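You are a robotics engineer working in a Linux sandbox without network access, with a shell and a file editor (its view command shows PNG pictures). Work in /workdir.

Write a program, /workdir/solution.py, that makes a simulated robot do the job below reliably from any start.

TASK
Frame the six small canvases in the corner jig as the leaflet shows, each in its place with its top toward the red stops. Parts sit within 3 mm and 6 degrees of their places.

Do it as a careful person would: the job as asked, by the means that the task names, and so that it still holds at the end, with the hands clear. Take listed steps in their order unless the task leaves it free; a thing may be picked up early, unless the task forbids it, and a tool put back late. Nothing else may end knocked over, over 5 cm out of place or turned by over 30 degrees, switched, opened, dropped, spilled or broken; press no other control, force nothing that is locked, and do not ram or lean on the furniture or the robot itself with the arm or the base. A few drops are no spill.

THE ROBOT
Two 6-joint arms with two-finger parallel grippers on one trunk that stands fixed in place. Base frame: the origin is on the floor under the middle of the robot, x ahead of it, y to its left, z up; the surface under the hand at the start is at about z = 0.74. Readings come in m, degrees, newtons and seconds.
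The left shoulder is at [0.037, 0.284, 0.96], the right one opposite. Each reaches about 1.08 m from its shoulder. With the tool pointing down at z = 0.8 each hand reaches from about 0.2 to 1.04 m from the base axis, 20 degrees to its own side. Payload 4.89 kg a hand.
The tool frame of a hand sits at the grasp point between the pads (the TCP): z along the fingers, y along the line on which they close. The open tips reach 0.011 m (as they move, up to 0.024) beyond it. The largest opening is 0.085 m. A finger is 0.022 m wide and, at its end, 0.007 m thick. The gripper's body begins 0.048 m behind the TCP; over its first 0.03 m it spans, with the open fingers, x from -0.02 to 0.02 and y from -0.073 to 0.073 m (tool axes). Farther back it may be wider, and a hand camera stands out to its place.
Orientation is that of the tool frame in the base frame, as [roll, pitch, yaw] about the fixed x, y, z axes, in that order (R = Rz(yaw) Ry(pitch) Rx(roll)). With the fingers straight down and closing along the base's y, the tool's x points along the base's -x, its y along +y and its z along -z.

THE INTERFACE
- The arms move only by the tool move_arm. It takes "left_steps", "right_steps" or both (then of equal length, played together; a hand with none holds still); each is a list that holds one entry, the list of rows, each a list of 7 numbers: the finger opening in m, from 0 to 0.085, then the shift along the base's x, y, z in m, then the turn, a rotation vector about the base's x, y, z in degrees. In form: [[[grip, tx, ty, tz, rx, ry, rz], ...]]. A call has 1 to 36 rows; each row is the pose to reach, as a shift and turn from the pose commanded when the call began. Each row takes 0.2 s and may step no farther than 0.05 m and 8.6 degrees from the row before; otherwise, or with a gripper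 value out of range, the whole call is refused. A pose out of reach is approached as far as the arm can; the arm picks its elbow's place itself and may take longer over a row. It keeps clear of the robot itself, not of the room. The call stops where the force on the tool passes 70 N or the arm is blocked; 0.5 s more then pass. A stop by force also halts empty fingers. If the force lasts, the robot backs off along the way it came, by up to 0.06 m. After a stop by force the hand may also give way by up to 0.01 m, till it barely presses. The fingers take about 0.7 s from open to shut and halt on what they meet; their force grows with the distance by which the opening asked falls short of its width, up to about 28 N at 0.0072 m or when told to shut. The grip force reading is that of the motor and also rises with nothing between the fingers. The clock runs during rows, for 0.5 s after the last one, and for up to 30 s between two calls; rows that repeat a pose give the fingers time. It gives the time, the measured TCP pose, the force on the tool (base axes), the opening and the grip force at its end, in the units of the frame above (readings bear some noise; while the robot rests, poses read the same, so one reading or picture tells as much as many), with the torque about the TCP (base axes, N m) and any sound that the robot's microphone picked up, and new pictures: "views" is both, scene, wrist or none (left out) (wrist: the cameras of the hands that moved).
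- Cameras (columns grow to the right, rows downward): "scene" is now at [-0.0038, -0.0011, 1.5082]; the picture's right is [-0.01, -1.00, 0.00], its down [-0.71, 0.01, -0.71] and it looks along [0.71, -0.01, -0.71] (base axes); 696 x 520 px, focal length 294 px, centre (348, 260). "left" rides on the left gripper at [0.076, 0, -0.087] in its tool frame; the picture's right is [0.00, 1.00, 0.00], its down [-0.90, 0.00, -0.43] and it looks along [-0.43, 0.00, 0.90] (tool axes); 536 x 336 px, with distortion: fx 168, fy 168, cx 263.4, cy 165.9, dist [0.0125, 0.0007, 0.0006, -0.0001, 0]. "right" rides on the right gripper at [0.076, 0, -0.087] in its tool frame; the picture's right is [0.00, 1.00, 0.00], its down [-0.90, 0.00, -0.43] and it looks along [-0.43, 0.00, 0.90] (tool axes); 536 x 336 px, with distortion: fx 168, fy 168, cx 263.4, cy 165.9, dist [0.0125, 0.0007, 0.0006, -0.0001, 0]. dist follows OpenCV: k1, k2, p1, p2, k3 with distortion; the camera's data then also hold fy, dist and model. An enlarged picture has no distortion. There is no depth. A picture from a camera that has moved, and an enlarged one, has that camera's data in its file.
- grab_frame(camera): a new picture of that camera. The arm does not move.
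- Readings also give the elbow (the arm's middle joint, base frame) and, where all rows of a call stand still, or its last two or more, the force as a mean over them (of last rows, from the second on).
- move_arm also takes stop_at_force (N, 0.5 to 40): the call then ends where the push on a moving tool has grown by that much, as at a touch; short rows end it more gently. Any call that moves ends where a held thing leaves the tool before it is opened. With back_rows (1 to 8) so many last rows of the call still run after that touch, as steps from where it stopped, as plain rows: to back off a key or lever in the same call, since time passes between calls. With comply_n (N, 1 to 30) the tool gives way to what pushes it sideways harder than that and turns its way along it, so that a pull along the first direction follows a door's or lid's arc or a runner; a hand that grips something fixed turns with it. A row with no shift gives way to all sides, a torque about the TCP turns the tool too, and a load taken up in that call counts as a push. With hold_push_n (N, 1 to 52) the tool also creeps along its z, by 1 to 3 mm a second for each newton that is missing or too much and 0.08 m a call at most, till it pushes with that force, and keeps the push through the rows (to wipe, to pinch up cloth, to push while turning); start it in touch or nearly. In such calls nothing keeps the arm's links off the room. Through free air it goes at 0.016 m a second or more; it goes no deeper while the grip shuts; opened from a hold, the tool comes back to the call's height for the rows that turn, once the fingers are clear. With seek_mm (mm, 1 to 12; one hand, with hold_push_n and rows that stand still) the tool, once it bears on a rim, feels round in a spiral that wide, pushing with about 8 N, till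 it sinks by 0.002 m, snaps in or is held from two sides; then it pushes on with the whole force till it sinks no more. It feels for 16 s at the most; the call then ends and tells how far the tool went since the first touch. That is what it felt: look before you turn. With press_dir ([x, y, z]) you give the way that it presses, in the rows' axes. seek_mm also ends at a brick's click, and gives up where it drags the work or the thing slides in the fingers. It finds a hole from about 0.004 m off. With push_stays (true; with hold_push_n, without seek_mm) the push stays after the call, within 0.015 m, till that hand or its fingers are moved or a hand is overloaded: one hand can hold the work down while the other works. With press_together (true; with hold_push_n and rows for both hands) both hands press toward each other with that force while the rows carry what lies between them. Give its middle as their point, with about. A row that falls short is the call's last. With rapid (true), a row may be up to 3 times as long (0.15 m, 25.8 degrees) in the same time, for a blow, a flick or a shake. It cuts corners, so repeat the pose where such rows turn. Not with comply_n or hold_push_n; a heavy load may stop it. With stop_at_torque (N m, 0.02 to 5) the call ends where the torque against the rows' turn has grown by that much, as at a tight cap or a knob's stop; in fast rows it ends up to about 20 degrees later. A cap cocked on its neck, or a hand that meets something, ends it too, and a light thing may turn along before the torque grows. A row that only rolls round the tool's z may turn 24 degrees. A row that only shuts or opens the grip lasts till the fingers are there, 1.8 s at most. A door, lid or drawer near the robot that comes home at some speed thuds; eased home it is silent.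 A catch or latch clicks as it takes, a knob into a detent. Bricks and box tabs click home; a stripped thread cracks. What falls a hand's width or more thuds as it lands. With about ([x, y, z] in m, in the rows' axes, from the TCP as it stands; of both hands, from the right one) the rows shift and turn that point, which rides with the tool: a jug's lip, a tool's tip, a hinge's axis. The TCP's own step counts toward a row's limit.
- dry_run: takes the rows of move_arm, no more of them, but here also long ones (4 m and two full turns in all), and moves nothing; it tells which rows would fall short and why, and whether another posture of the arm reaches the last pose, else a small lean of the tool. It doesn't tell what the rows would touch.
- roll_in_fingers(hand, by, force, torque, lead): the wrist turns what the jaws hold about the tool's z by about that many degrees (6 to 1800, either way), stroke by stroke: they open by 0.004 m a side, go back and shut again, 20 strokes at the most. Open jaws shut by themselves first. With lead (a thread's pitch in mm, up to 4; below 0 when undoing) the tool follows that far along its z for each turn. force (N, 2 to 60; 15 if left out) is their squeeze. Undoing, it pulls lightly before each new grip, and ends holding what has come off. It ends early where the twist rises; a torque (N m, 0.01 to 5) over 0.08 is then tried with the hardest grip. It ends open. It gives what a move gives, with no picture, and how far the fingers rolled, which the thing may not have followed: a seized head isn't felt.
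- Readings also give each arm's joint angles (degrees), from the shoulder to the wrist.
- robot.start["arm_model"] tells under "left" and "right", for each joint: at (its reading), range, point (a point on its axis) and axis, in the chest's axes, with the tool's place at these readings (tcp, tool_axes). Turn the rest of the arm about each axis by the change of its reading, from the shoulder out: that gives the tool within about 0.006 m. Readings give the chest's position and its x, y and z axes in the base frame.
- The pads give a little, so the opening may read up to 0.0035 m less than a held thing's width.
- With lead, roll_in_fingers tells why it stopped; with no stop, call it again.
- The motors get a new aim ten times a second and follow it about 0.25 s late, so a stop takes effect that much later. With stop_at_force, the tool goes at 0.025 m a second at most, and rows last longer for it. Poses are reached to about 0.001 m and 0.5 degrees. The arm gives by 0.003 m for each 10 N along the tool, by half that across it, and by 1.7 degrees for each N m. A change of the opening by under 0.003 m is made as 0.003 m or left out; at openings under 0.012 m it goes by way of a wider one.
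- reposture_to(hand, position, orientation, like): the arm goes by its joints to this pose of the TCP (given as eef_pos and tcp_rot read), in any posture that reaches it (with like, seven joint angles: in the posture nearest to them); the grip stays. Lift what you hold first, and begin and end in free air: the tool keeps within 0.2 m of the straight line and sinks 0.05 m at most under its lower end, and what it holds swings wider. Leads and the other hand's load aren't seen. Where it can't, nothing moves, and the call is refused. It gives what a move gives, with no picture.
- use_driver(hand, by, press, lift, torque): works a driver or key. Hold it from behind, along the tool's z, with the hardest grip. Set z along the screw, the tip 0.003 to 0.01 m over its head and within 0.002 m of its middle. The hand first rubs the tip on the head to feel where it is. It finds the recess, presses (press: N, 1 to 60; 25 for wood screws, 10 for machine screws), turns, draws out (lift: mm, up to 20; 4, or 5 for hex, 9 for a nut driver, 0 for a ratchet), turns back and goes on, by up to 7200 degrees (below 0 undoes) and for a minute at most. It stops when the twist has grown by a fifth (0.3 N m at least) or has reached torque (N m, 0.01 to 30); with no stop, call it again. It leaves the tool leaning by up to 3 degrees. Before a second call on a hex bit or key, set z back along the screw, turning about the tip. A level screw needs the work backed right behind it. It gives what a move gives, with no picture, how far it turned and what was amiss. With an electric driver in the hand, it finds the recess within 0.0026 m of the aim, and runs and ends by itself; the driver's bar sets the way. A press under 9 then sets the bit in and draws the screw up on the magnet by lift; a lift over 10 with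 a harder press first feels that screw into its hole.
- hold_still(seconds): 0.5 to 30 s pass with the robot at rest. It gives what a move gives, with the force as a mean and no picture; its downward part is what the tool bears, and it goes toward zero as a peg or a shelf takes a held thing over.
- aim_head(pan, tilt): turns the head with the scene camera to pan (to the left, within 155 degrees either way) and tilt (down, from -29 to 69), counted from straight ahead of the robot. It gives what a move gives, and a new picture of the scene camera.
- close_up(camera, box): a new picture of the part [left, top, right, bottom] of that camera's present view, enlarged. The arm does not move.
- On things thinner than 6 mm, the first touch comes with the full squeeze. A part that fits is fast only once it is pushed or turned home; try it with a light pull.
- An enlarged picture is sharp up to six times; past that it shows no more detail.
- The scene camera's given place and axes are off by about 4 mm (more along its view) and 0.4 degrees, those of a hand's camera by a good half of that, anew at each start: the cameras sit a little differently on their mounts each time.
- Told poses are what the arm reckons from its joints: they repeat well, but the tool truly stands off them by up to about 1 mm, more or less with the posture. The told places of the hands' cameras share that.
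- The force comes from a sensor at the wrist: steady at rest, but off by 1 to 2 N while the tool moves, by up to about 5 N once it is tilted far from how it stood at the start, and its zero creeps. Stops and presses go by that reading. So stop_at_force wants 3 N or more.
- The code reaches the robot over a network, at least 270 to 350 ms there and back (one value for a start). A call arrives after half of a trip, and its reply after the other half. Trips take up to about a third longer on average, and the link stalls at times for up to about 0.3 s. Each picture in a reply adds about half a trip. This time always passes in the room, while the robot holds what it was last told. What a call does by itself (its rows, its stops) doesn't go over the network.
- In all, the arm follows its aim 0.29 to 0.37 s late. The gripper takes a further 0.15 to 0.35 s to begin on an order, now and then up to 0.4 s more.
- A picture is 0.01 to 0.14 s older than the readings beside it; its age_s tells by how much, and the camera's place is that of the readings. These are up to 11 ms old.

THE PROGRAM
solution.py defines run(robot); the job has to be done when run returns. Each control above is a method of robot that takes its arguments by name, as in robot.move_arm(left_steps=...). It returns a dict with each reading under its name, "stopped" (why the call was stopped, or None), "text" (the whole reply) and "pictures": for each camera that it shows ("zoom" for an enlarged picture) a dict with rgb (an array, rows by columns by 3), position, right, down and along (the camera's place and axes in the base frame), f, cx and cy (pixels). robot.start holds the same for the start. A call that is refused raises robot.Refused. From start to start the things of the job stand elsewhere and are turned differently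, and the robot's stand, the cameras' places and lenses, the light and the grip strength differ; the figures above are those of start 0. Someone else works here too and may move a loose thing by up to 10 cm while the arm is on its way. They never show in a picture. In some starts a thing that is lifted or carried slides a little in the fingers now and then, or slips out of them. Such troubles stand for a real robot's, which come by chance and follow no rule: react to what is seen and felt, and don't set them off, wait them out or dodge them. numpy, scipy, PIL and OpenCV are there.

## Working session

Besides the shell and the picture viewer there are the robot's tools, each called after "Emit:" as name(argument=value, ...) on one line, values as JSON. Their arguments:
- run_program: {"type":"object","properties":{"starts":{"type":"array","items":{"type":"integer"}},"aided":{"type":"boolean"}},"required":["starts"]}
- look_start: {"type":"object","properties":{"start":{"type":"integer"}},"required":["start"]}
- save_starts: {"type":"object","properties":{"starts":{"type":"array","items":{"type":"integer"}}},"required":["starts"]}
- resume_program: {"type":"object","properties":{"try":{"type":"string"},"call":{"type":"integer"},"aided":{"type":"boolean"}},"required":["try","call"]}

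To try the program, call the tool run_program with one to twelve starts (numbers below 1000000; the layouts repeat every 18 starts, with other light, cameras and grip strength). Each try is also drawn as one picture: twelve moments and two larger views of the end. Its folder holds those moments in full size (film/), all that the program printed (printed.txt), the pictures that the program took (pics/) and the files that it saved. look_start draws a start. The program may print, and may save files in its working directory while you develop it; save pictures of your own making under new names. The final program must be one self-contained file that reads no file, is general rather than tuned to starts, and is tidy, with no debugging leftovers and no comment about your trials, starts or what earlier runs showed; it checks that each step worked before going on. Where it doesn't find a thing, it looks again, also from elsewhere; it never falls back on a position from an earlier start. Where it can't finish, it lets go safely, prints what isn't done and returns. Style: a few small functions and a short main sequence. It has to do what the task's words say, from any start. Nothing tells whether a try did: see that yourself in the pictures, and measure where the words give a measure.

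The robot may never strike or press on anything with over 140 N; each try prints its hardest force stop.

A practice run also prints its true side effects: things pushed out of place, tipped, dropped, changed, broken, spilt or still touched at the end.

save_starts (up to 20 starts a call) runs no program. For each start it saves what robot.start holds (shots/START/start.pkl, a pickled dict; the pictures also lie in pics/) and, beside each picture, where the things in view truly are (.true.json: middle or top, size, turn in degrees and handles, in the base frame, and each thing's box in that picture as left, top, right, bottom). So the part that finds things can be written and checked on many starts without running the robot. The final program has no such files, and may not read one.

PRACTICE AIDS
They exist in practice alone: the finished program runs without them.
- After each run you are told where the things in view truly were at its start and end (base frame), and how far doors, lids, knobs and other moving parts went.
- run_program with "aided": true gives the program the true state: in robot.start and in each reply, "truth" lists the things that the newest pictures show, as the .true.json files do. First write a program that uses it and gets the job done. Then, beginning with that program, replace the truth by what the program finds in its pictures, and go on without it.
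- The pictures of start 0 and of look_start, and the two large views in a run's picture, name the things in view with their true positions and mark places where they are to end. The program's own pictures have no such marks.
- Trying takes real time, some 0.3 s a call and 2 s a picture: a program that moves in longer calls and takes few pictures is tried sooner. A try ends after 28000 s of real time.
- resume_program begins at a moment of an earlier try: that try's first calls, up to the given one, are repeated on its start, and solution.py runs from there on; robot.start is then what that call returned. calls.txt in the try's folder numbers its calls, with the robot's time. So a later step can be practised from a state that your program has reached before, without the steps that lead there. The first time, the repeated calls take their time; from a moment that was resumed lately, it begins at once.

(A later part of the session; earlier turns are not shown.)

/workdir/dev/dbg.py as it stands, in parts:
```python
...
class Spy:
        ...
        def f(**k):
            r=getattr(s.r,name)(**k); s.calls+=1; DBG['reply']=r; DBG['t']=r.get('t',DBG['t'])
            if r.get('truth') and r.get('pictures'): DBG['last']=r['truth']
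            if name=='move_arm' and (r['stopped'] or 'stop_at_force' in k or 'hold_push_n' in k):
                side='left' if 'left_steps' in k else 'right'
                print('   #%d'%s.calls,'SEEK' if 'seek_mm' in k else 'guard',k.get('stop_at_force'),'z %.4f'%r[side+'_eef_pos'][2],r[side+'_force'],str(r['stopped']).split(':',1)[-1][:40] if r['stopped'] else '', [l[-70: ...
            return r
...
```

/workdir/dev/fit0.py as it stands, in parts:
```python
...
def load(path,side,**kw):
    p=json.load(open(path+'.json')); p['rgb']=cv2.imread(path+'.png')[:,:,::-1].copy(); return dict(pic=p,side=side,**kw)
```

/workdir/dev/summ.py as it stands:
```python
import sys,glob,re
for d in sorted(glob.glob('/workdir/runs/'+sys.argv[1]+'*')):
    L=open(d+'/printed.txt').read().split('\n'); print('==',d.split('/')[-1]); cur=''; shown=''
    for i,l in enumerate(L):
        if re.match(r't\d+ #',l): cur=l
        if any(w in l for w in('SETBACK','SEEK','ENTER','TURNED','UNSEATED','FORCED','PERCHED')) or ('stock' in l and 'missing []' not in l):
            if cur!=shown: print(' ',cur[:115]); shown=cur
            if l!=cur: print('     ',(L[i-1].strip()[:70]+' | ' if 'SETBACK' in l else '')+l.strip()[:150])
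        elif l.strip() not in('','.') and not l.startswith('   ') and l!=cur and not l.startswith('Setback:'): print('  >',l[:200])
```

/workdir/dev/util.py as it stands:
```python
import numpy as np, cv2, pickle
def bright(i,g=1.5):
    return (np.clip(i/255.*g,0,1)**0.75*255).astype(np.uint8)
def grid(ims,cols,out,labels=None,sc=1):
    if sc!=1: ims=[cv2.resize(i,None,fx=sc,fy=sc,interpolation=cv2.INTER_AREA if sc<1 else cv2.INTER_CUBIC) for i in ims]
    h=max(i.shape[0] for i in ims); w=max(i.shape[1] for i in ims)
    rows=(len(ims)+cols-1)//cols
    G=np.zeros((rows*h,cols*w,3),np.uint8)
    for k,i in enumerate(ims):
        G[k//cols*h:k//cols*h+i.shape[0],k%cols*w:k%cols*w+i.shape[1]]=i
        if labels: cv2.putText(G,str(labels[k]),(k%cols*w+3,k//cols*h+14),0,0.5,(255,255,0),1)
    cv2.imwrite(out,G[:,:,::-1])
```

```bash
cd /workdir; python3 - <<'E'
import json,glob
fs=glob.glob('/workdir/shots/4/**/*.true.json',recursive=True); print(fs)
j=json.load(open([f for f in fs if 'scene' in f][0]))
print(type(j), j.keys() if isinstance(j,dict) else len(j))
for t in (j if isinstance(j,list) else j['things']):
    if not any(w in t['name'] for w in ('bar','key','batten')): print(t)
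E
ls runs | head -30 | tr '\n' ' '; cat dev/t_z.py; cat dev/t_rect.py
```

```text
['/workdir/shots/4/pics/000_scene.true.json', '/workdir/shots/4/pics/000_right.true.json', '/workdir/shots/4/pics/000_left.true.json']
<class 'dict'> dict_keys(['time_s', 'things'])
{'name': 'dandelion canvas', 'centre': [0.836, -0.518, 0.751], 'size': [0.05, 0.07, 0.022], 'yaw': -118.0, 'tilt': 0, 'foot_top_z': [0.74, 0.762], 'box': [446, 193, 463, 209]}
{'name': 'zebra canvas', 'centre': [0.727, -0.378, 0.748], 'size': [0.051, 0.07, 0.016], 'yaw': 100.0, 'tilt': 0, 'foot_top_z': [0.74, 0.756], 'box': [417, 214, 438, 232]}
{'name': 'ladybird canvas', 'centre': [0.788, 0.213, 0.751], 'size': [0.05, 0.07, 0.022], 'yaw': 24.0, 'tilt': 0, 'foot_top_z': [0.74, 0.762], 'box': [255, 214, 279, 231]}
{'name': 'leopard canvas', 'centre': [0.54, 0.415, 0.748], 'size': [0.05, 0.07, 0.015], 'yaw': -144.0, 'tilt': 0, 'foot_top_z': [0.74, 0.755], 'box': [181, 271, 210, 295]}
{'name': 'ginkgo canvas', 'centre': [0.733, -0.479, 0.748], 'size': [0.05, 0.07, 0.016], 'yaw': 114.0, 'tilt': 0, 'foot_top_z': [0.74, 0.756], 'box': [442, 211, 465, 229]}
{'name': 'knot canvas', 'centre': [0.674, 0.385, 0.75], 'size': [0.05, 0.07, 0.02], 'yaw': -104.0, 'tilt': 0, 'foot_top_z': [0.74, 0.76], 'box': [202, 240, 225, 259]}
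002_start0 003_start1 003_start1006 003_start2 003_start22 003_start3 003_start41 004_start0 005_start0 006_start0 006_start1 006_start2 006_start3 006_start4 006_start5 006_start6 006_start7 006_start8 007_start10 007_start11 007_start12 007_start13 007_start14 007_start15 007_start16 007_start17 007_start9 008_start0 009_start0 010_start0 from t_plan import *
np.set_printoptions(suppress=True,precision=3,linewidth=200)
b=bench_for(13); print(b.low,b.high,b.jig[:3,3],b.leaflet[:3,3])
_r=route
def route(o,a,g,load=np.zeros((0,3))):
    try: return _r(o,a,g,load)
    except Setback:
        print('NOROUTE',a.side,a.coordinates(a.tool),a.coordinates(g),len(load))
        for t in (a.tool,g):
            f=a.wrist(t[:3,3],t[:3,2])[0]
            print(' reach',np.linalg.norm(f-a.base),'forearm',f,'room',o.headroom(apply(t,np.vstack([gripper_shape(round(a.opening,3)).points,WRIST.points,load]))))
        raise
import t_plan; t_plan.route=route
print(simulate(b))
import sys,pickle,glob
exec(''.join(open(f).read() for f in ('p1_shapes.py','p2_vision.py')))
from util import *
def mk(d):
    v=View(dict(position=d['camera'][:3,3],right=d['camera'][:3,0],down=d['camera'][:3,1],along=d['camera'][:3,2],rgb=d['rgb'],f=d['f'],cx=d['centre'][0]+.5,cy=d['centre'][1]+.5))
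    if d['tool'] is not None: v.blockers=[(gripper_shape(0.059),d['tool'])]
    return v
def wrist_samples(pats):
    out=[]
    for f in sorted(sum([glob.glob(f'/workdir/runs/{p}*/fits.pkl') for p in pats],[])):
        for d in pickle.load(open(f,'rb')):
            T=[t for t in d['truth'] or [] if 'canvas' in t.get('name','') and 'centre' in t]
            if not T: continue
            t=min(T,key=lambda t:np.linalg.norm(d['at'][:2,3]-t['centre'][:2]))
            if np.linalg.norm(d['at'][:2,3]-t['centre'][:2])>.01: continue
            at=d['at']
            if abs(wrap(yaw_of(at)-t['yaw']))>90: at=at@pose(yaw=180)
            out.append((t['name'].split()[0],d['who'],mk(d),at))
    return out
def rect(v,at,z=0.014,k=4):
    xs=(np.arange(-28*k,28*k)+.5)/k*MM; ys=-(np.arange(-38*k,38*k)+.5)/k*MM
    P=np.stack(np.broadcast_arrays(xs[None,:],ys[:,None],z),-1)
    return cv2.remap(v.rgb,np.float32(v.project(apply(at,P))),None,cv2.INTER_CUBIC)
if __name__=='__main__':
    S=wrist_samples(['011','012']); ims=[];lab=[]
    for m in ('dandelion','zebra','ladybird','leopard','ginkgo','knot'):
        L=[s for s in S if s[0]==m][:8]
        ims+=[rect(s[2],s[3]) for s in L]+[np.zeros((10,10,3),np.uint8)]*(8-len(L)); lab+=[s[1] for s in L]+['']*(8-len(L))
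    grid(ims,8,'/tmp/g.png',lab,sc=0.85)
def head_samples():
    import os
    from data import survey
    if os.path.exists('/tmp/heads.pkl'): return [(m,w,mk(d),at) for m,w,d,at in pickle.load(open('/tmp/heads.pkl','rb'))]
    out=[]
    for s in range(18):
        v=View(stitch(survey(s)['tiles'])); P=pickle.load(open(f'/tmp/bench{s}.pkl','rb'))[4]
        for k,at,m in P:
            if m:
                at=fit(v,CANVAS.shape,at,leeway(6,6,3,rz=5))[0]
                c=np.int32(v.project(at[:3,3]))-70; c=np.maximum(c,0)
                out.append((m,'head%d'%s,dict(camera=v.camera,rgb=v.rgb[c[1]:c[1]+140,c[0]:c[0]+140].copy(),f=v.f,centre=v.centre-c,tool=None),at))
    pickle.dump(out,open('/tmp/heads.pkl','wb')); return head_samples()
```

```bash
cd /workdir; ls -d runs/014*; for d in runs/014*; do ls $d $d/pics | tr '\n' ' ' | cut -c1-900; echo; head -c 600 $d/printed.txt; done; cat dev/x2.py
```

```text
runs/014_start0
runs/014_start1
runs/014_start3
runs/014_start0: calls.txt film film.png fit001.jpg fit002.jpg fit003.jpg fit004.jpg fit005.jpg fit006.jpg fit007.jpg fit008.jpg fit009.jpg fit010.jpg fits.pkl pics printed.txt solution.py  runs/014_start0/pics: 000_left.json 000_left.png 000_right.json 000_right.png 000_scene.json 000_scene.png 003_scene.json 003_scene.png 004_zoom.json 004_zoom.png 005_zoom.json 005_zoom.png 006_zoom.json 006_zoom.png 009_zoom.json 009_zoom.png 010_zoom.json 010_zoom.png 014_zoom.json 014_zoom.png 015_zoom.json 015_zoom.png 020_zoom.json 020_zoom.png 022_zoom.json 022_zoom.png 025_zoom.json 025_zoom.png 027_zoom.json 027_zoom.png 

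   fit1 calibrate 0.61 [2.8 2.5 -3.5|0.0 -0.0 -0.0] f360
   fit2 set_up 0.75 [4.9 -2.4 -1.1|0.0 0.0 0.2] f223
   fit3 calibrate 0.68 [-1.9 -1.7 2.0|0.0 -0.0 -0.1] f356
   fit4 set_up 0.77 [0.5 0.2 1.4|0.0 0.0 0.1] f221
   fit5 calibrate 0.73 [-0.0 0.1 -7.0|0.2 0.2 -0.2] f1052
   fit6 measure_room 0.80 [13.2 2.5 0.0|0.0 0.0 -1.0] f293
   fit7 run 0.77 [0.1 1.4 -1.3|0.0 0.0 0.3] f785
   fit8 run 0.87 [0.8 0.1 -1.1|0.0 0.0 0.3] f634
   fit9 run 0.74 [2.0 0.6 -1.1|0.0 0.0 0.3] f797
   fit10 run 0.96 [1.8 0.5 -0.5|0.0 0.0 0.2] f753
4
                                                                 runs/014_start1: calls.txt film film.png fit001.jpg fit002.jpg fit003.jpg fit004.jpg fit005.jpg fit006.jpg fit007.jpg fit008.jpg fit009.jpg fit010.jpg fit011.jpg fit012.jpg fits.pkl pics printed.txt solution.py  runs/014_start1/pics: 000_left.json 000_left.png 000_right.json 000_right.png 000_scene.json 000_scene.png 004_scene.json 004_scene.png 005_zoom.json 005_zoom.png 006_zoom.json 006_zoom.png 007_zoom.json 007_zoom.png 010_zoom.json 010_zoom.png 011_zoom.json 011_zoom.png 015_zoom.json 015_zoom.png 016_zoom.json 016_zoom.png 021_zoom.json 021_zoom.png 024_zoom.json 024_zoom.png 026_zoom.json 026_zoom.png 029_zoom.json 029_zoom.png 032_zoom.json 032_zoom.png 035_zoom.json 035_zoom.png 

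   fit1 calibrate 0.66 [-1.2 -0.4 -2.5|0.2 0.0 -0.4] f360
   fit2 set_up 0.78 [3.7 -6.5 -0.2|0.0 0.0 -0.2] f223
   fit3 calibrate 0.63 [3.8 2.1 -2.4|0.1 -0.0 -0.2] f360
   fit4 set_up 0.68 [0.6 -0.5 1.0|0.0 0.0 -0.1] f224
   fit5 calibrate 0.71 [4.3 6.5 -8.6|0.2 0.2 0.4] f878
   fit6 measure_room 0.81 [16.5 0.2 0.0|0.0 0.0 -0.3] f350
   fit7 run 0.75 [-1.0 0.0 -1.0|0.0 0.0 0.0] f796
   fit8 run 0.73 [-0.2 0.5 -1.6|0.0 0.0 -0.2] f797
   fit9 run 0.87 [-0.2 0.2 -1.9|0.0 0.0 -0.3] f641
   fit10 run 0.97 [0.5 0.2 -1.6|0.0 0.0 -0.3] f620
   fit11 run 0.98 [-1.1 -0.1 -1.4|0.0 0.0 -0.3] f754
   fit12runs/014_start3: calls.txt film film.png fit001.jpg fit002.jpg fit003.jpg fit004.jpg fit005.jpg fit006.jpg fit007.jpg fit008.jpg fit009.jpg fits.pkl pics printed.txt solution.py  runs/014_start3/pics: 000_left.json 000_left.png 000_right.json 000_right.png 000_scene.json 000_scene.png 003_scene.json 003_scene.png 004_zoom.json 004_zoom.png 005_zoom.json 005_zoom.png 006_zoom.json 006_zoom.png 009_zoom.json 009_zoom.png 010_zoom.json 010_zoom.png 014_zoom.json 014_zoom.png 015_zoom.json 015_zoom.png 020_zoom.json 020_zoom.png 022_zoom.json 022_zoom.png 025_zoom.json 025_zoom.png 

   fit1 calibrate 0.59 [0.0 0.9 -0.1|0.1 0.0 -0.3] f360
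   fit2 set_up 0.78 [3.7 0.9 0.5|0.0 0.0 0.0] f222
   fit3 calibrate 0.69 [4.5 2.3 -2.9|-0.1 0.0 0.1] f358
   fit4 set_up 0.71 [0.3 -0.7 0.6|0.0 0.0 0.5] f224
   fit5 calibrate 0.76 [-0.7 -1.4 -5.4|0.2 0.2 -0.3] f1058
   fit6 measure_room 0.84 [-4.1 4.5 0.0|0.0 0.0 -2.9] f307
   fit7 run 0.75 [-2.5 1.3 -0.0|0.0 0.0 0.1] f796
   fit8 run 0.91 [-4.9 1.9 -0.2|0.0 0.0 -0.1] f633
   fit9 run 0.85 [-2.9 -1.0 -0.2|0.0 0.0 -0.1] f641
3
                                                                                                                
def run(robot):
    spy=Spy(robot); bench=Bench(spy); set_up(bench); out=[]
    part=next(p for p in bench.parts if p.motif=='zebra')
    for arm in bench.arms:
        n=0
        for lean,h,back in ((0,0.065,0.0),(25,0.03,0.03),(25,0.06,0.03)):
            for yaw in (0,90,180,270):
                tool=part.at@pose(yaw=yaw)@tool_pose((0,0,0.02+h),0,lean)@pose(-back)
                if not Obstacles(bench).allow(arm,tool,0.085,0.004): continue
                try: travel(bench,arm,tool)
                except Setback: continue
                view=arm.look(box_around(part.at,CANVAS,0.006))
                at,score=refit(bench,view,part,leeway(6,6,2,rz=5)); n+=1
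                out.append(dict(who='%d %d'%(lean,yaw),rgb=view.rgb,camera=view.camera,f=view.f,centre=view.centre,at=at,truth=DBG.get('last'),tool=arm.tool))
        park(bench,[arm])
        if n>5: break
    pickle.dump(out,open('fits.pkl','wb')); print(len(out)); print(' '*2600+'.')
```

```bash
cd /workdir/dev; python3 - <<'E'
from util import *
import glob
fs=sorted(glob.glob('/workdir/runs/014_start1/pics/0[23]*_zoom.png'))[:4]
ims=[cv2.imread(f)[:,:,::-1] for f in fs]; print([i.shape for i in ims])
grid(ims,2,'/tmp/g.png',labels=[f[-12:] for f in fs],sc=1.2)
E
```

```text
[(332, 536, 3), (332, 536, 3), (332, 536, 3), (332, 536, 3)]
```

View /tmp/g.png

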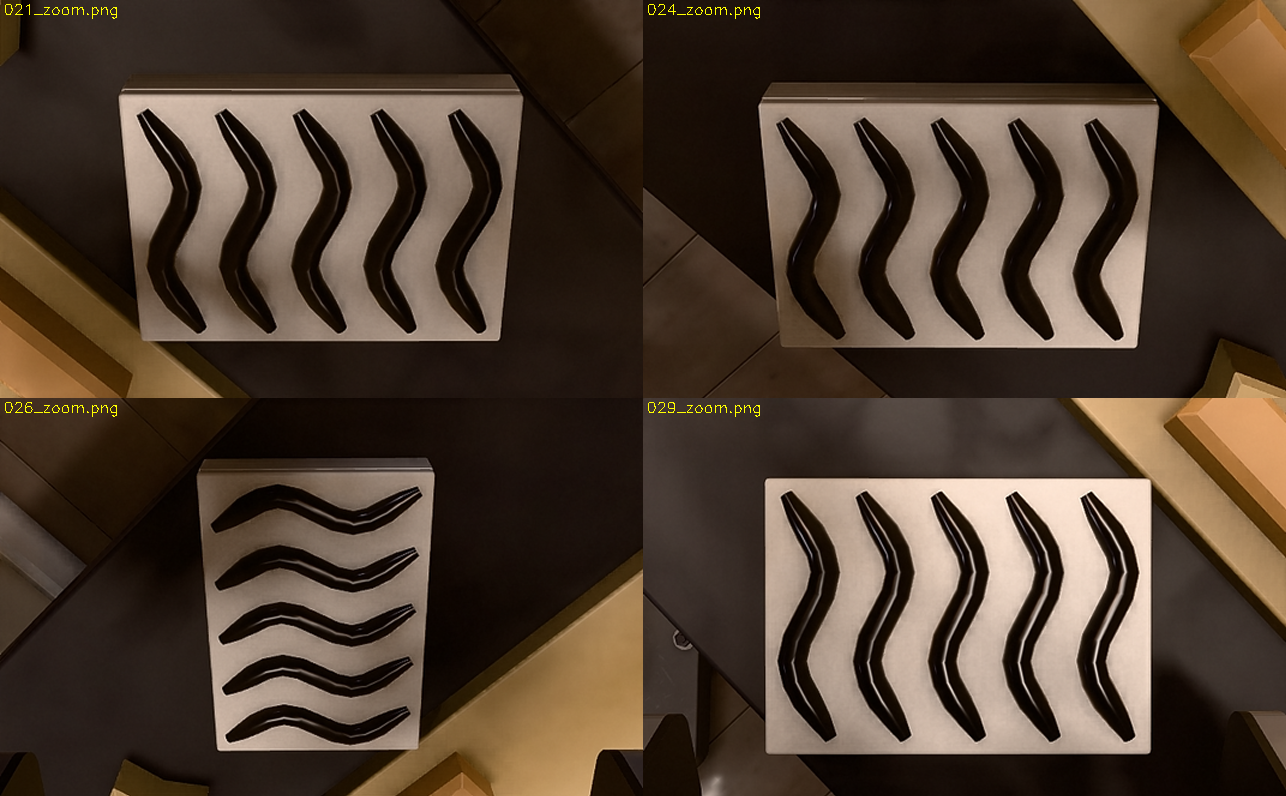

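Emit:
run_program(starts=[0,6,7,8,9,10], aided=true)

```text
start 0: the program ran to its end; ended at 974 s after 543 calls; force stops 0; side effects: none; picture: runs/023_start0/film.png
truly, at the start (base frame, m): long frame bar middle [0.71, 0.083, 0.752], turned 7.0 degrees; short frame bar middle [0.673, 0.181, 0.752], turned 174.0 degrees; long frame bar middle [0.689, -0.301, 0.752], turned 0.0 degrees; short frame bar middle [0.681, -0.373, 0.752], turned 176.0 degrees; bow tie key middle [0.615, -0.209, 0.747], turned 29.0 degrees; bow tie key middle [0.993, -0.44, 0.747], turned -18.0 degrees; bow tie key middle [0.823, 0.147, 0.747], turned -176.0 degrees; bow tie key middle [0.88, 0.119, 0.747], turned -103.0 degrees; mounting batten middle [0.696, 0.382, 0.748], turned 143.0 degrees; mounting batten middle [0.717, -0.462, 0.748], turned 11.0 degrees; dandelion canvas middle [0.946, -0.51, 0.751], turned -99.0 degrees; zebra canvas middle [0.881, -0.336, 0.748], turned -103.0 degrees; ladybird canvas middle [0.976, 0.234, 0.751], turned -10.0 degrees; leopard canvas middle [0.939, 0.361, 0.748], turned 149.0 degrees; ginkgo canvas middle [0.895, -0.432, 0.748], turned -87.0 degrees; knot canvas middle [0.867, 0.262, 0.75], turned 72.0 degrees
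truly, at the end (base frame, m): long frame bar middle [0.686, -0.105, 0.761], turned -90.0 degrees; short frame bar middle [0.766, -0.2, 0.761], turned 0.0 degrees; long frame bar middle [0.844, -0.105, 0.761], turned 90.0 degrees; short frame bar middle [0.766, -0.01, 0.761], turned 180.0 degrees; bow tie key middle [0.836, -0.192, 0.756], turned 45.0 degrees; bow tie key middle [0.837, -0.018, 0.756], turned -45.0 degrees; bow tie key middle [0.694, -0.191, 0.756], turned 136.0 degrees; bow tie key middle [0.695, -0.018, 0.756], turned -137.0 degrees; mounting batten middle [0.724, -0.105, 0.765], turned 90.0 degrees; mounting batten middle [0.808, -0.105, 0.765], turned 90.0 degrees; dandelion canvas middle [0.808, -0.038, 0.776], turned -90.0 degrees; zebra canvas middle [0.808, -0.105, 0.773], turned -90.0 degrees; ladybird canvas middle [0.808, -0.171, 0.776], turned -90.0 degrees; leopard canvas middle [0.724, -0.039, 0.773], turned -90.0 degrees; ginkgo canvas middle [0.724, -0.105, 0.773], turned -90.0 degrees; knot canvas middle [0.724, -0.171, 0.775], turned -90.0 degrees
                                                                                                                                                                                                                                                                                                                                                                                                                                                                                                                                                                                                                                                                                                                                                                                                                                                                                                                                                                                                                                                                                                                                                                                                                                                                                                                                                 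                                                                                                                                                                                                                                                                                                                                                                                                                                                                                                                                                                                                                                                                                                                                                                                                                                                                                                                                                                                                                                                                                                                                                                                                                                                 .

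start 6: the program ran to its end; ended at 1018 s after 540 calls; force stops 0; side effects: none; picture: runs/023_start6/film.png
truly, at the start (base frame, m): long frame bar middle [0.643, 0.08, 0.752], turned -2.0 degrees; short frame bar middle [0.625, 0.155, 0.752], turned 175.0 degrees; long frame bar middle [0.666, -0.275, 0.752], turned 2.0 degrees; short frame bar middle [0.662, -0.369, 0.752], turned -10.0 degrees; bow tie key middle [0.629, -0.561, 0.747], turned 121.0 degrees; bow tie key middle [0.992, -0.457, 0.747], turned 165.0 degrees; bow tie key middle [0.55, -0.07, 0.747], turned -108.0 degrees; bow tie key middle [0.677, 0.365, 0.747], turned 144.0 degrees; mounting batten middle [0.798, 0.398, 0.748], turned 61.0 degrees; mounting batten middle [0.678, -0.475, 0.748], turned 1.0 degrees; dandelion canvas middle [0.978, -0.389, 0.751], turned 55.0 degrees; zebra canvas middle [0.864, -0.353, 0.748], turned -102.0 degrees; ladybird canvas middle [0.862, 0.214, 0.751], turned -85.0 degrees; leopard canvas middle [0.994, 0.25, 0.748], turned -52.0 degrees; ginkgo canvas middle [0.842, -0.441, 0.748], turned -90.0 degrees; knot canvas middle [0.656, 0.241, 0.75], turned -83.0 degrees
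truly, at the end (base frame, m): long frame bar middle [0.636, -0.105, 0.761], turned -90.0 degrees; short frame bar middle [0.715, -0.01, 0.761], turned -180.0 degrees; long frame bar middle [0.794, -0.105, 0.761], turned 90.0 degrees; short frame bar middle [0.715, -0.2, 0.761], turned 0.0 degrees; bow tie key middle [0.644, -0.018, 0.756], turned -135.0 degrees; bow tie key middle [0.644, -0.192, 0.756], turned 135.0 degrees; bow tie key middle [0.786, -0.192, 0.756], turned -135.0 degrees; bow tie key middle [0.786, -0.018, 0.756], turned 135.0 degrees; mounting batten middle [0.757, -0.106, 0.765], turned 90.0 degrees; mounting batten middle [0.673, -0.106, 0.765], turned 90.0 degrees; dandelion canvas middle [0.757, -0.04, 0.776], turned -90.0 degrees; zebra canvas middle [0.757, -0.106, 0.773], turned -90.0 degrees; ladybird canvas middle [0.758, -0.172, 0.776], turned -90.0 degrees; leopard canvas middle [0.673, -0.04, 0.773], turned -90.0 degrees; ginkgo canvas middle [0.673, -0.106, 0.773], turned -90.0 degrees; knot canvas middle [0.673, -0.172, 0.775], turned -90.0 degrees
                                                                                                                                                                                                                                                                                                                                                                                                                                                                                                                                                                                                                                                                                                                                                                                                                                                                                                                                                                                                                                                                                                                                                                                                                                                                                                                                                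                                                                                                                                                                                                                                                                                                                                                                                                                                                                                                                                                                                                                                                                                                                                                                                                                                                                                                                                                                                                                                                                                                                                                                                                                                                  .

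start 7: the program ran to its end; ended at 872 s after 484 calls; force stops 0; side effects: none; picture: runs/023_start7/film.png
truly, at the start (base frame, m): long frame bar middle [0.591, 0.089, 0.752], turned 1.0 degrees; short frame bar middle [0.569, 0.316, 0.752], turned -153.0 degrees; long frame bar middle [0.627, -0.325, 0.752], turned 1.0 degrees; short frame bar middle [0.624, -0.423, 0.752], turned -1.0 degrees; bow tie key middle [0.647, -0.584, 0.747], turned -86.0 degrees; bow tie key middle [0.812, -0.592, 0.747], turned 34.0 degrees; bow tie key middle [0.693, -0.006, 0.747], turned -6.0 degrees; bow tie key middle [0.751, 0.144, 0.747], turned 27.0 degrees; mounting batten middle [0.586, 0.173, 0.748], turned 10.0 degrees; mounting batten middle [0.625, -0.51, 0.748], turned 8.0 degrees; dandelion canvas middle [0.805, -0.478, 0.751], turned -1.0 degrees; zebra canvas middle [0.784, -0.392, 0.748], turned -89.0 degrees; ladybird canvas middle [0.877, 0.127, 0.751], turned 83.0 degrees; leopard canvas middle [0.81, 0.273, 0.748], turned 138.0 degrees; ginkgo canvas middle [0.958, -0.469, 0.748], turned -145.0 degrees; knot canvas middle [0.863, 0.387, 0.75], turned -89.0 degrees
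truly, at the end (base frame, m): long frame bar middle [0.586, -0.155, 0.761], turned -90.0 degrees; short frame bar middle [0.665, -0.06, 0.761], turned -180.0 degrees; long frame bar middle [0.744, -0.155, 0.761], turned 90.0 degrees; short frame bar middle [0.665, -0.25, 0.761], turned 0.0 degrees; bow tie key middle [0.736, -0.242, 0.756], turned 45.0 degrees; bow tie key middle [0.594, -0.242, 0.756], turned -45.0 degrees; bow tie key middle [0.594, -0.068, 0.756], turned 44.0 degrees; mounting batten middle [0.622, -0.156, 0.765], turned -90.0 degrees; mounting batten middle [0.706, -0.155, 0.765], turned 90.0 degrees; dandelion canvas middle [0.707, -0.089, 0.776], turned -90.0 degrees; zebra canvas middle [0.706, -0.155, 0.773], turned -90.0 degrees; ladybird canvas middle [0.706, -0.221, 0.776], turned -90.0 degrees; leopard canvas middle [0.622, -0.09, 0.773], turned -90.0 degrees; ginkgo canvas middle [0.622, -0.155, 0.773], turned -90.0 degrees; knot canvas middle [0.622, -0.222, 0.775], turned -90.0 degrees
                                                                                                                                                                                                                                                                                                                                                                                                                                                                                                                                                                                                                                                                                                                                                                                                                                                                                                                                                                                                                                                                                                                                                                                                                                                                                                                                                                                                                  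                                                                                                                                                                                                                                                                                                                                                                                                                                                                                                                                                                                                                                                                                                                                                                                                                                                                                                                                                                                                                                                                                                                                                                                .

start 8: the program ran to its end; ended at 944 s after 514 calls; force stops 0; side effects: none; picture: runs/023_start8/film.png
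truly, at the start (base frame, m): long frame bar middle [0.656, 0.084, 0.752], turned 3.0 degrees; short frame bar middle [0.626, 0.433, 0.752], turned -13.0 degrees; long frame bar middle [0.712, -0.287, 0.752], turned 10.0 degrees; short frame bar middle [0.665, -0.372, 0.752], turned -3.0 degrees; bow tie key middle [0.546, -0.266, 0.747], turned -13.0 degrees; bow tie key middle [0.876, 0.203, 0.747], turned -144.0 degrees; bow tie key middle [0.601, 0.153, 0.747], turned 79.0 degrees; mounting batten middle [0.636, 0.263, 0.748], turned 8.0 degrees; mounting batten middle [0.677, -0.442, 0.748], turned -1.0 degrees; dandelion canvas middle [0.919, -0.513, 0.751], turned -92.0 degrees; zebra canvas middle [0.922, -0.401, 0.748], turned 174.0 degrees; ladybird canvas middle [0.967, 0.175, 0.751], turned -12.0 degrees; leopard canvas middle [0.838, 0.332, 0.748], turned 91.0 degrees; ginkgo canvas middle [0.686, -0.527, 0.748], turned 136.0 degrees; knot canvas middle [0.751, 0.157, 0.75], turned -94.0 degrees
truly, at the end (base frame, m): long frame bar middle [0.636, -0.106, 0.761], turned -90.0 degrees; short frame bar middle [0.715, -0.01, 0.761], turned -180.0 degrees; long frame bar middle [0.794, -0.106, 0.761], turned 90.0 degrees; short frame bar middle [0.715, -0.2, 0.761], turned 0.0 degrees; bow tie key middle [0.644, -0.019, 0.756], turned 44.0 degrees; bow tie key middle [0.644, -0.192, 0.756], turned 135.0 degrees; bow tie key middle [0.786, -0.192, 0.756], turned 44.0 degrees; mounting batten middle [0.673, -0.106, 0.765], turned -90.0 degrees; mounting batten middle [0.757, -0.105, 0.765], turned 90.0 degrees; dandelion canvas middle [0.757, -0.039, 0.776], turned -90.0 degrees; zebra canvas middle [0.757, -0.105, 0.773], turned -90.0 degrees;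 ladybird canvas middle [0.756, -0.171, 0.776], turned -90.0 degrees; leopard canvas middle [0.673, -0.04, 0.773], turned -91.0 degrees; ginkgo canvas middle [0.673, -0.106, 0.773], turned -90.0 degrees; knot canvas middle [0.672, -0.172, 0.775], turned -90.0 degrees
                                                                                                                                                                                                                                                                                                                                                                                                                                                                                                                                                                                                                                                                                                                                                                                                                                                                                                                                                                                                                                                                                                                                                                                                                                                                                                                                                                                                                                                                                                                                                                                                                                                                                                                                                                                                                                                                                                                                                                                                                                                                                                                                                                                                                    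                                                                                                                                                                                                                                                                                                                                                                              .

start 9: the program ran to its end; ended at 1063 s after 567 calls; force stops 0; side effects: none; picture: runs/023_start9/film.png
truly, at the start (base frame, m): long frame bar middle [0.7, 0.09, 0.752], turned -4.0 degrees; short frame bar middle [0.69, 0.161, 0.752], turned -1.0 degrees; long frame bar middle [0.693, -0.304, 0.752], turned 2.0 degrees; short frame bar middle [0.72, -0.379, 0.752], turned -2.0 degrees; bow tie key middle [0.688, -0.522, 0.747], turned 112.0 degrees; bow tie key middle [0.799, -0.546, 0.747], turned 157.0 degrees; bow tie key middle [0.854, 0.345, 0.747], turned -66.0 degrees; bow tie key middle [0.603, 0.361, 0.747], turned 174.0 degrees; mounting batten middle [0.71, 0.245, 0.748], turned -2.0 degrees; mounting batten middle [0.713, -0.463, 0.748], turned -2.0 degrees; dandelion canvas middle [1.046, -0.507, 0.751], turned -89.0 degrees; zebra canvas middle [0.878, -0.502, 0.748], turned -144.0 degrees; ladybird canvas middle [1.012, 0.209, 0.751], turned -86.0 degrees; leopard canvas middle [0.711, 0.353, 0.748], turned -68.0 degrees; ginkgo canvas middle [0.881, -0.318, 0.748], turned 12.0 degrees; knot canvas middle [0.874, 0.083, 0.75], turned -8.0 degrees
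truly, at the end (base frame, m): long frame bar middle [0.686, -0.105, 0.761], turned -90.0 degrees; short frame bar middle [0.765, -0.01, 0.761], turned 180.0 degrees; long frame bar middle [0.844, -0.105, 0.761], turned 90.0 degrees; short frame bar middle [0.765, -0.2, 0.761], turned 0.0 degrees; bow tie key middle [0.835, -0.192, 0.756], turned -134.0 degrees; bow tie key middle [0.694, -0.018, 0.756], turned -135.0 degrees; bow tie key middle [0.836, -0.018, 0.756], turned -45.0 degrees; bow tie key middle [0.694, -0.192, 0.756], turned 134.0 degrees; mounting batten middle [0.722, -0.105, 0.765], turned -90.0 degrees; mounting batten middle [0.806, -0.105, 0.765], turned 90.0 degrees; dandelion canvas middle [0.806, -0.039, 0.776], turned -90.0 degrees; zebra canvas middle [0.806, -0.105, 0.773], turned -90.0 degrees; ladybird canvas middle [0.806, -0.171, 0.776], turned -90.0 degrees; leopard canvas middle [0.722, -0.039, 0.773], turned -90.0 degrees; ginkgo canvas middle [0.722, -0.105, 0.773], turned -90.0 degrees; knot canvas middle [0.722, -0.171, 0.775], turned -90.0 degrees
                                                                                                                                                                                                                                                                                                                                                                                                                                                                                                                                                                                                                                                                                                                                                                                                                                                                                                                                                                                                                                                                                                                                                                                                                                                                                                                                              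                                                                                                                                                                                                                                                                                                                                                                                                                                                                                                                                                                                                                                                                                                                                                                                                                                                                                                                                                                                                                                                                                                                                                                                                                                                    .

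start 10: the program ran to its end; ended at 990 s after 549 calls; force stops 0; side effects: none; picture: runs/023_start10/film.png
truly, at the start (base frame, m): long frame bar middle [0.673, 0.074, 0.752], turned 1.0 degrees; short frame bar middle [0.878, 0.303, 0.752], turned -65.0 degrees; long frame bar middle [0.668, -0.277, 0.752], turned 2.0 degrees; short frame bar middle [0.63, -0.37, 0.752], turned 2.0 degrees; bow tie key middle [0.576, -0.196, 0.747], turned -176.0 degrees; bow tie key middle [0.526, -0.3, 0.747], turned 107.0 degrees; bow tie key middle [0.781, 0.222, 0.747], turned -112.0 degrees; bow tie key middle [0.585, 0.152, 0.747], turned 147.0 degrees; mounting batten middle [0.636, 0.284, 0.748], turned 4.0 degrees; mounting batten middle [0.649, -0.523, 0.748], turned 1.0 degrees; dandelion canvas middle [0.888, -0.332, 0.751], turned -3.0 degrees; zebra canvas middle [0.841, -0.443, 0.748], turned -169.0 degrees; ladybird canvas middle [0.738, 0.381, 0.751], turned -107.0 degrees; leopard canvas middle [0.645, 0.402, 0.748], turned -24.0 degrees; ginkgo canvas middle [0.996, -0.361, 0.748], turned -41.0 degrees; knot canvas middle [0.696, 0.188, 0.75], turned -107.0 degrees
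truly, at the end (base frame, m): long frame bar middle [0.636, -0.105, 0.761], turned -90.0 degrees; short frame bar middle [0.715, -0.01, 0.761], turned 180.0 degrees; long frame bar middle [0.794, -0.105, 0.761], turned 90.0 degrees; short frame bar middle [0.715, -0.2, 0.761], turned 0.0 degrees; bow tie key middle [0.786, -0.192, 0.756], turned -135.0 degrees; bow tie key middle [0.644, -0.018, 0.756], turned -135.0 degrees; bow tie key middle [0.644, -0.192, 0.756], turned 136.0 degrees; mounting batten middle [0.673, -0.105, 0.765], turned -90.0 degrees; mounting batten middle [0.757, -0.104, 0.765], turned 90.0 degrees; dandelion canvas middle [0.757, -0.038, 0.776], turned -90.0 degrees; zebra canvas middle [0.757, -0.104, 0.773], turned -90.0 degrees; ladybird canvas middle [0.757, -0.17, 0.776], turned -90.0 degrees; leopard canvas middle [0.672, -0.039, 0.773], turned -90.0 degrees; ginkgo canvas middle [0.672, -0.105, 0.773], turned -90.0 degrees; knot canvas middle [0.673, -0.171, 0.775], turned -90.0 degrees
                                                                                                                                                                                                                                                                                                                                                                                                                                                                                                                                                                                                                                                                                                                                                                                                                                                                                                                                                                                                                                                                                                                                                                                                                                                                                                                                                                                                                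                                                                                                                                                                                                                                                                                                                                                                                                                                                                                                                                                                                                                                                                                                                                                                                                                                                                                                                                                                                                                                                                                                                                                                                  .
```

```bash
cd /workdir/dev; python3 summ.py 023 | cut -c1-230
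```

```text
== 023_start0
  t199 #106 bow tie key left from [0.822, 0.148] w 13.6 lean 0 skew 0 to [-0.071, -0.087]  
      #116 guard None z 0.8214 [0.1, 0.8, 0.0]  the held thing left the tool | SETBACK the left arm did not arrive: stopped in row 7 (left hand): the held thing left the tool; the commanded pose is now the measured one
  t627 #343 dandelion right from [0.946, -0.511] w 70 lean -24 skew 0 to [0.077, -0.205] STAGE 
      jaws 62.4 asked 66.7 F 13.9 | SETBACK the canvas was not gripped
  > All six canvases are framed.
  > VERDICT OK worst 1.6
  > JIG [0.7655, -0.1038, 0.749] 0.16 t 973.4 cpu 51
== 023_start10
  t248 #133 bow tie key left from [0.586, 0.153] w 13.6 lean 0 skew 0 to [-0.071, -0.087]  
      #142 guard None z 0.8198 [-0.5, -0.3, 0.0]  the held thing left the to | SETBACK the left arm did not arrive: stopped in row 4 (left hand): the held thing left the tool; the commanded pose is now the measured one
  t511 #278 batten right from [0.674, -0.369] w 49.4 lean 0 skew 0 to [0.042, 0.0]  
      #286 guard None z 0.8110 [0.0, 1.1, -0.4]  the held thing left the too | SETBACK the right arm did not arrive: stopped in row 4 (right hand): the held thing left the tool; the commanded pose is now the measured one
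  t600 #327 dandelion right from [0.889, -0.33] w 50 lean 0 skew 0 to [0.042, 0.066]  
      #335 guard None z 0.8090 [0.0, 0.6, -0.8]  the held thing left the too | SETBACK the right arm did not arrive: stopped in row 4 (right hand): the held thing left the tool; the commanded pose is now the measured one
  > All six canvases are framed.
  > VERDICT OK worst 1.5
  > JIG [0.715, -0.1037, 0.7497] 0.19 t 990.1 cpu 51
== 023_start6
  t36 #21 long bar left from [0.642, 0.081] w 10 lean 0 skew 0 to [-0.079, 0.0]  
      fit13 put_in 0.61 [0.6 0.7 1.0|0.5 1.9 -0.2] f202 | SETBACK the long bar does not sit right
      stock 15 missing ['long bar'] [('leo', 0.6), ('gin', 0.82), ('zeb', 0.0), ('lad', 0.64), ('dan', 0.31), ('kno', 0.14)]
      ENTER long bar in seat perched truth [0.636, -0.104, 0.761] off [-0.  0.  0.] yaw -90.0/89 tilt 0/0
  t231 #116 bow tie key right from [0.55, -0.07] w 13.6 lean 0 skew 0 to [0.071, -0.087]  
      #135 SEEK None z 0.7815 [-0.5, -1.3, 1.1]  it sank and bears again, or is held fro ['the right tool went since the first touch: [0.0002, 0.0015, 0.000
  t287 #144 bow tie key left from [0.677, 0.367] w 13.6 lean 0 skew 0 to [0.071, 0.087]  
      #163 SEEK None z 0.7813 [-0.2, -0.2, 1.8]  it sank and bears again, or is held fro ['the left tool went since the first touch: [0.0005, -0.0003, -0.00
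  > All six canvases are framed.
  > VERDICT OK worst 1.9
  > JIG [0.7148, -0.1045, 0.7492] 0.05 t 1017.4 cpu 64
== 023_start7
  t36 #21 long bar left from [0.591, 0.09] w 10 lean 0 skew 0 to [-0.079, 0.0]  
      fit7 sight 0.25 [5.3 13.4 -0.2|0.0 0.0 -1.2] f200 | SETBACK the long bar is not where it was seen
  > All six canvases are framed.
  > VERDICT OK worst 2.1
  > JIG [0.6653, -0.1545, 0.7491] 0.11 t 871.7 cpu 54
== 023_start8
  t207 #108 bow tie key right from [0.601, 0.153] w 13.6 lean 0 skew 0 to [0.071, -0.087]  
      #127 SEEK None z 0.7806 [-0.3, 0.3, 1.8]  it sank and bears again, or is held fro ['the right tool went since the first touch: [-0.0005, 0.0001, -0.00
  t300 #162 bow tie key left from [0.874, 0.203] w 13.6 lean 0 skew 0 to [-0.071, -0.087]  
      fit51 sight 0.02 [1.2 6.6 -0.0|0.0 0.0 3.4] f820 | SETBACK the bow tie key is not where it was seen
  t331 #178 bow tie key left from [0.802, 0.252] w 13.6 lean 0 skew 0 to [-0.071, -0.087]  
      #196 SEEK None z 0.7817 [0.7, 0.8, 0.3]  it sank and bears again, or is held fro ['the left tool went since the first touch: [-0.0001, 0.0001, -0.0067
  t416 #221 bow tie key right from [0.775, -0.329] w 13.6 lean 0 skew 0 to [0.071, 0.087]  
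      #239 SEEK None z 0.7805 [0.1, 2.0, 0.9]  it sank and bears again, or is held fro ['the right tool went since the first touch: [-0.0005, -0.0024, 0.000
  > All six canvases are framed.
  > VERDICT [('bow tie key', [0.644, -0.019, 0.756], 44.0)] worst 2.0
  > JIG [0.7155, -0.1047, 0.748] 0.04 t 944.1 cpu 48
== 023_start9
  t36 #21 long bar left from [0.699, 0.089] w 10 lean 0 skew 0 to [-0.079, 0.0]  
      #30 guard None z 0.8249 [0.2, 0.0, 0.2]  the held thing left the tool; | SETBACK the left arm did not arrive: stopped in row 8 (left hand): the held thing left the tool; the commanded pose is now the measured one
      stock 15 missing ['long bar'] [('zeb', -0.0), ('dan', 0.29), ('gin', 0.72), ('leo', 0.62), ('lad', 0.62), ('kno', 0.15)]
      ENTER long bar in  perched truth [0.698, 0.017, 0.773] off [-0. -0. -1.] yaw -32.0/147 tilt 8/8
  t115 #48 long bar right from [0.698, 0.019] w 10 lean 0 skew 0 to [-0.06, 0.194] STAGE PERCHED
  t691 #359 zebra right from [0.825, -0.412] w 50 lean 0 skew 0 to [0.042, -0.0]  
      #367 guard None z 0.7806 [-1.0, -0.6, -0.8]  the held thing left the t | SETBACK the right arm did not arrive: stopped in row 2 (right hand): the held thing left the tool; the commanded pose is now the measured one
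  > All six canvases are framed.
  > VERDICT OK worst 1.0
  > JIG [0.7649, -0.1053, 0.7486] -0.02 t 1062.5 cpu 62
```

```bash
cd /workdir/runs; grep -A9 "^t627" 023_start0/printed.txt | cut -c1-170; grep -E "^ *(34[6-9]|35[0-3])\b" 023_start0/calls.txt | cut -c1-260; grep -h "jaws" 02[23]*/printed.txt | awk '$4==46.7||$4==66.7' | sort | uniq -c | awk '{printf "%s/%s/%s ",$3,$5,$7}'; echo; grep -c "guard None.*left the tool" 02[23]*/printed.txt
```

```text
t627 #343 dandelion right from [0.946, -0.511] w 70 lean -24 skew 0 to [0.077, -0.205] STAGE 
   fit101 sight 0.63 [-1.0 -0.1 0.1|0.0 0.0 0.0] f575
   #348 guard 6 z 0.7592 [0.4, -0.4, 0.5]  
   #350 guard None z 0.7603 [0.8, 0.1, 1.7]  the held thing left the tool; the comma 
   jaws 62.4 asked 66.7 F 13.9
   SETBACK the canvas was not gripped
Setback: the canvas was not gripped
   fit102 inspect 0.86 [0.5 -0.5 -0.1|0.0 0.0 0.1] f233
   fit103 inspect 0.76 [0.2 -0.8 0.6|-0.3 -0.2 -0.1] f311
   fit104 inspect 0.89 [-0.2 -1.0 -1.3|-0.4 -0.1 -0.0] f581
346 631.5 s close_up
347 632.9 s move_arm
348 635.1 s move_arm
349 636.3 s move_arm
350 638.8 s move_arm
351 641.1 s move_arm
352 642.9 s move_arm
353 644.7 s move_arm
46.8/46.7/5.2 46.8/46.7/5.4 47.2/46.7/7.9 47.3/46.7/4.5 47.5/46.7/3.2 47.5/46.7/3.4 47.5/46.7/3.5 47.5/46.7/4.0 47.5/46.7/4.2 47.6/46.7/3.9 47.6/46.7/4.5 47.6/46.7/7.8 47.7/46.7/3.9 47.7/46.7/4.4 47.9/46.7/2.7 47.9/46.7/3.1 47.9/46.7/3.2 47.9/46.7/3.7 47.9/46.7/4.2 47.9/46.7/4.7 47.9/46.7/6.1 48.0/46.7/2.8 48.0/46.7/3.1 48.0/46.7/3.4 48.0/46.7/3.9 48.0/46.7/4.9 48.1/46.7/2.6 48.1/46.7/3.3 48.1/46.7/3.7 48.1/46.7/5.5 48.1/46.7/6.0 48.2/46.7/3.4 48.2/46.7/3.8 48.2/46.7/3.9 48.2/46.7/4.8 48.2/46.7/5.2 48.3/46.7/3.6 48.3/46.7/5.2 48.4/46.7/4.7 48.4/46.7/6.1 48.5/46.7/2.2 48.5/46.7/2.3 48.5/46.7/2.9 48.5/46.7/3.2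 48.5/46.7/3.7 48.5/46.7/4.4 48.5/46.7/4.6 48.5/46.7/5.1 48.7/46.7/3.4 48.7/46.7/3.7 48.8/46.7/3.1 48.8/46.7/3.7 48.8/46.7/3.8 48.8/46.7/4.1 53.1/46.7/21.3 57.2/46.7/22.1 62.4/66.7/13.9 67.7/66.7/2.6 67.8/66.7/3.6 67.9/66.7/2.3 67.9/66.7/2.4 68.0/66.7/3.9 68.0/66.7/4.1 68.1/66.7/1.9 68.4/66.7/2.2 68.4/66.7/3.1 
022_start5/printed.txt:3
023_start0/printed.txt:2
023_start10/printed.txt:3
023_start6/printed.txt:1
023_start7/printed.txt:1
023_start8/printed.txt:0
023_start9/printed.txt:3
```

```bash
cd /workdir/runs; grep -B4 -A6 "jaws 5[37].[12] asked 46.7" 02[23]*/printed.txt | cut -c1-170;  grep -B2 -A1 "guard None.*left the tool" 022*/printed.txt 023_start[67]/printed.txt | cut -c1-150
```

```text
022_start5/printed.txt-   fit106 put_in 0.91 [-0.2 0.2 -2.0|-0.4 -0.2 0.2] f512
022_start5/printed.txt-t669 #375 dandelion right from [1.03, -0.512] w 50 lean -30 skew 30 to [0.097, -0.204] STAGE 
022_start5/printed.txt-   fit107 sight 0.70 [1.4 0.2 -0.5|0.0 0.0 0.3] f399
022_start5/printed.txt-   #380 guard 6 z 0.7633 [2.1, -0.4, 1.3]  
022_start5/printed.txt:   jaws 53.1 asked 46.7 F 21.3
022_start5/printed.txt-   #386 guard 4 z 0.7697 [1.6, -0.7, 2.9]  the force on the tool changed by as muc 
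022_start5/printed.txt-   fit108 set_down 0.74 [-2.0 1.8 -1.0|0.0 0.0 12.8] f368
022_start5/printed.txt-t697 #390 dandelion right from [0.865, -0.361] w 50 lean 0 skew 0 to [0.042, 0.066]  
022_start5/printed.txt-   fit109 sight 0.87 [-0.1 0.5 -0.5|0.0 0.0 -0.1] f503
022_start5/printed.txt-   #395 guard 6 z 0.7633 [0.3, 0.6, -0.2]  
022_start5/printed.txt-   #397 guard None z 0.7638 [0.4, 0.2, 0.0]  the held thing left the tool; the comma 
--
023_start9/printed.txt-   fit110 put_in 0.89 [0.3 0.4 -1.7|-0.3 -0.2 0.1] f526
023_start9/printed.txt-t782 #410 dandelion right from [1.046, -0.507] w 50 lean -45 skew -30 to [0.02, -0.226] STAGE 
023_start9/printed.txt-   fit111 sight 0.61 [0.9 1.8 -1.9|0.0 0.0 0.4] f423
023_start9/printed.txt-   #415 guard 6 z 0.7600 [-1.9, 0.0, -3.0]  
023_start9/printed.txt:   jaws 57.2 asked 46.7 F 22.1
023_start9/printed.txt-   #421 guard 4 z 0.7644 [-1.7, -0.5, -2.4]  the force on the tool changed by as muc 
023_start9/printed.txt-   fit112 set_down 0.69 [-1.5 2.2 -1.7|0.0 0.0 -7.6] f378
023_start9/printed.txt-t810 #425 dandelion right from [0.787, -0.33] w 50 lean 0 skew 0 to [0.042, 0.066]  
023_start9/printed.txt-   fit113 sight 0.84 [-0.3 -1.7 -0.0|0.0 0.0 0.0] f517
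023_start9/printed.txt-   #430 guard 6 z 0.7627 [-1.2, -0.1, -0.4]  
023_start9/printed.txt-   jaws 47.5 asked 46.7 F 3.2
022_start5/printed.txt-   fit109 sight 0.87 [-0.1 0.5 -0.5|0.0 0.0 -0.1] f503
022_start5/printed.txt-   #395 guard 6 z 0.7633 [0.3, 0.6, -0.2]  
022_start5/printed.txt:   #397 guard None z 0.7638 [0.4, 0.2, 0.0]  the held thing left the tool; the comma 
022_start5/printed.txt-   jaws 47.7 asked 46.7 F 3.9
--
022_start5/printed.txt-   fit123 sight 0.73 [-0.9 -1.3 -0.4|0.0 0.0 -0.2] f564
022_start5/printed.txt-   #440 guard 6 z 0.7595 [0.3, -0.2, 1.1]  
022_start5/printed.txt:   #442 guard None z 0.7589 [2.2, 0.3, 2.9]  the held thing left the tool; the comma 
022_start5/printed.txt-   jaws 67.8 asked 66.7 F 3.6
--
022_start5/printed.txt-   fit132 sight 0.76 [0.6 2.3 -0.7|0.0 0.0 0.1] f516
022_start5/printed.txt-   #478 guard 6 z 0.7635 [-0.3, -0.2, 0.6]  
022_start5/printed.txt:   #480 guard None z 0.7631 [-1.8, 0.0, 3.6]  the held thing left the tool; the comma 
022_start5/printed.txt-   jaws 48.0 asked 46.7 F 3.9
--
023_start6/printed.txt-   fit135 sight 0.74 [0.4 0.6 -0.0|0.0 0.0 -0.1] f581
023_start6/printed.txt-   #491 guard 6 z 0.7580 [-0.5, 0.8, -0.2]  
023_start6/printed.txt:   #493 guard None z 0.7588 [-0.4, 1.1, -0.6]  the held thing left the tool; the comma 
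023_start6/printed.txt-   jaws 68.0 asked 66.7 F 4.1
--
023_start7/printed.txt-   fit99 sight 0.82 [-1.7 1.0 -0.3|0.0 0.0 0.3] f502
023_start7/printed.txt-   #347 guard 6 z 0.7642 [0.4, 1.6, 1.0]  
023_start7/printed.txt:   #349 guard None z 0.7633 [0.6, 1.2, 0.2]  the held thing left the tool; the comma 
023_start7/printed.txt-   jaws 47.5 asked 46.7 F 3.4
```

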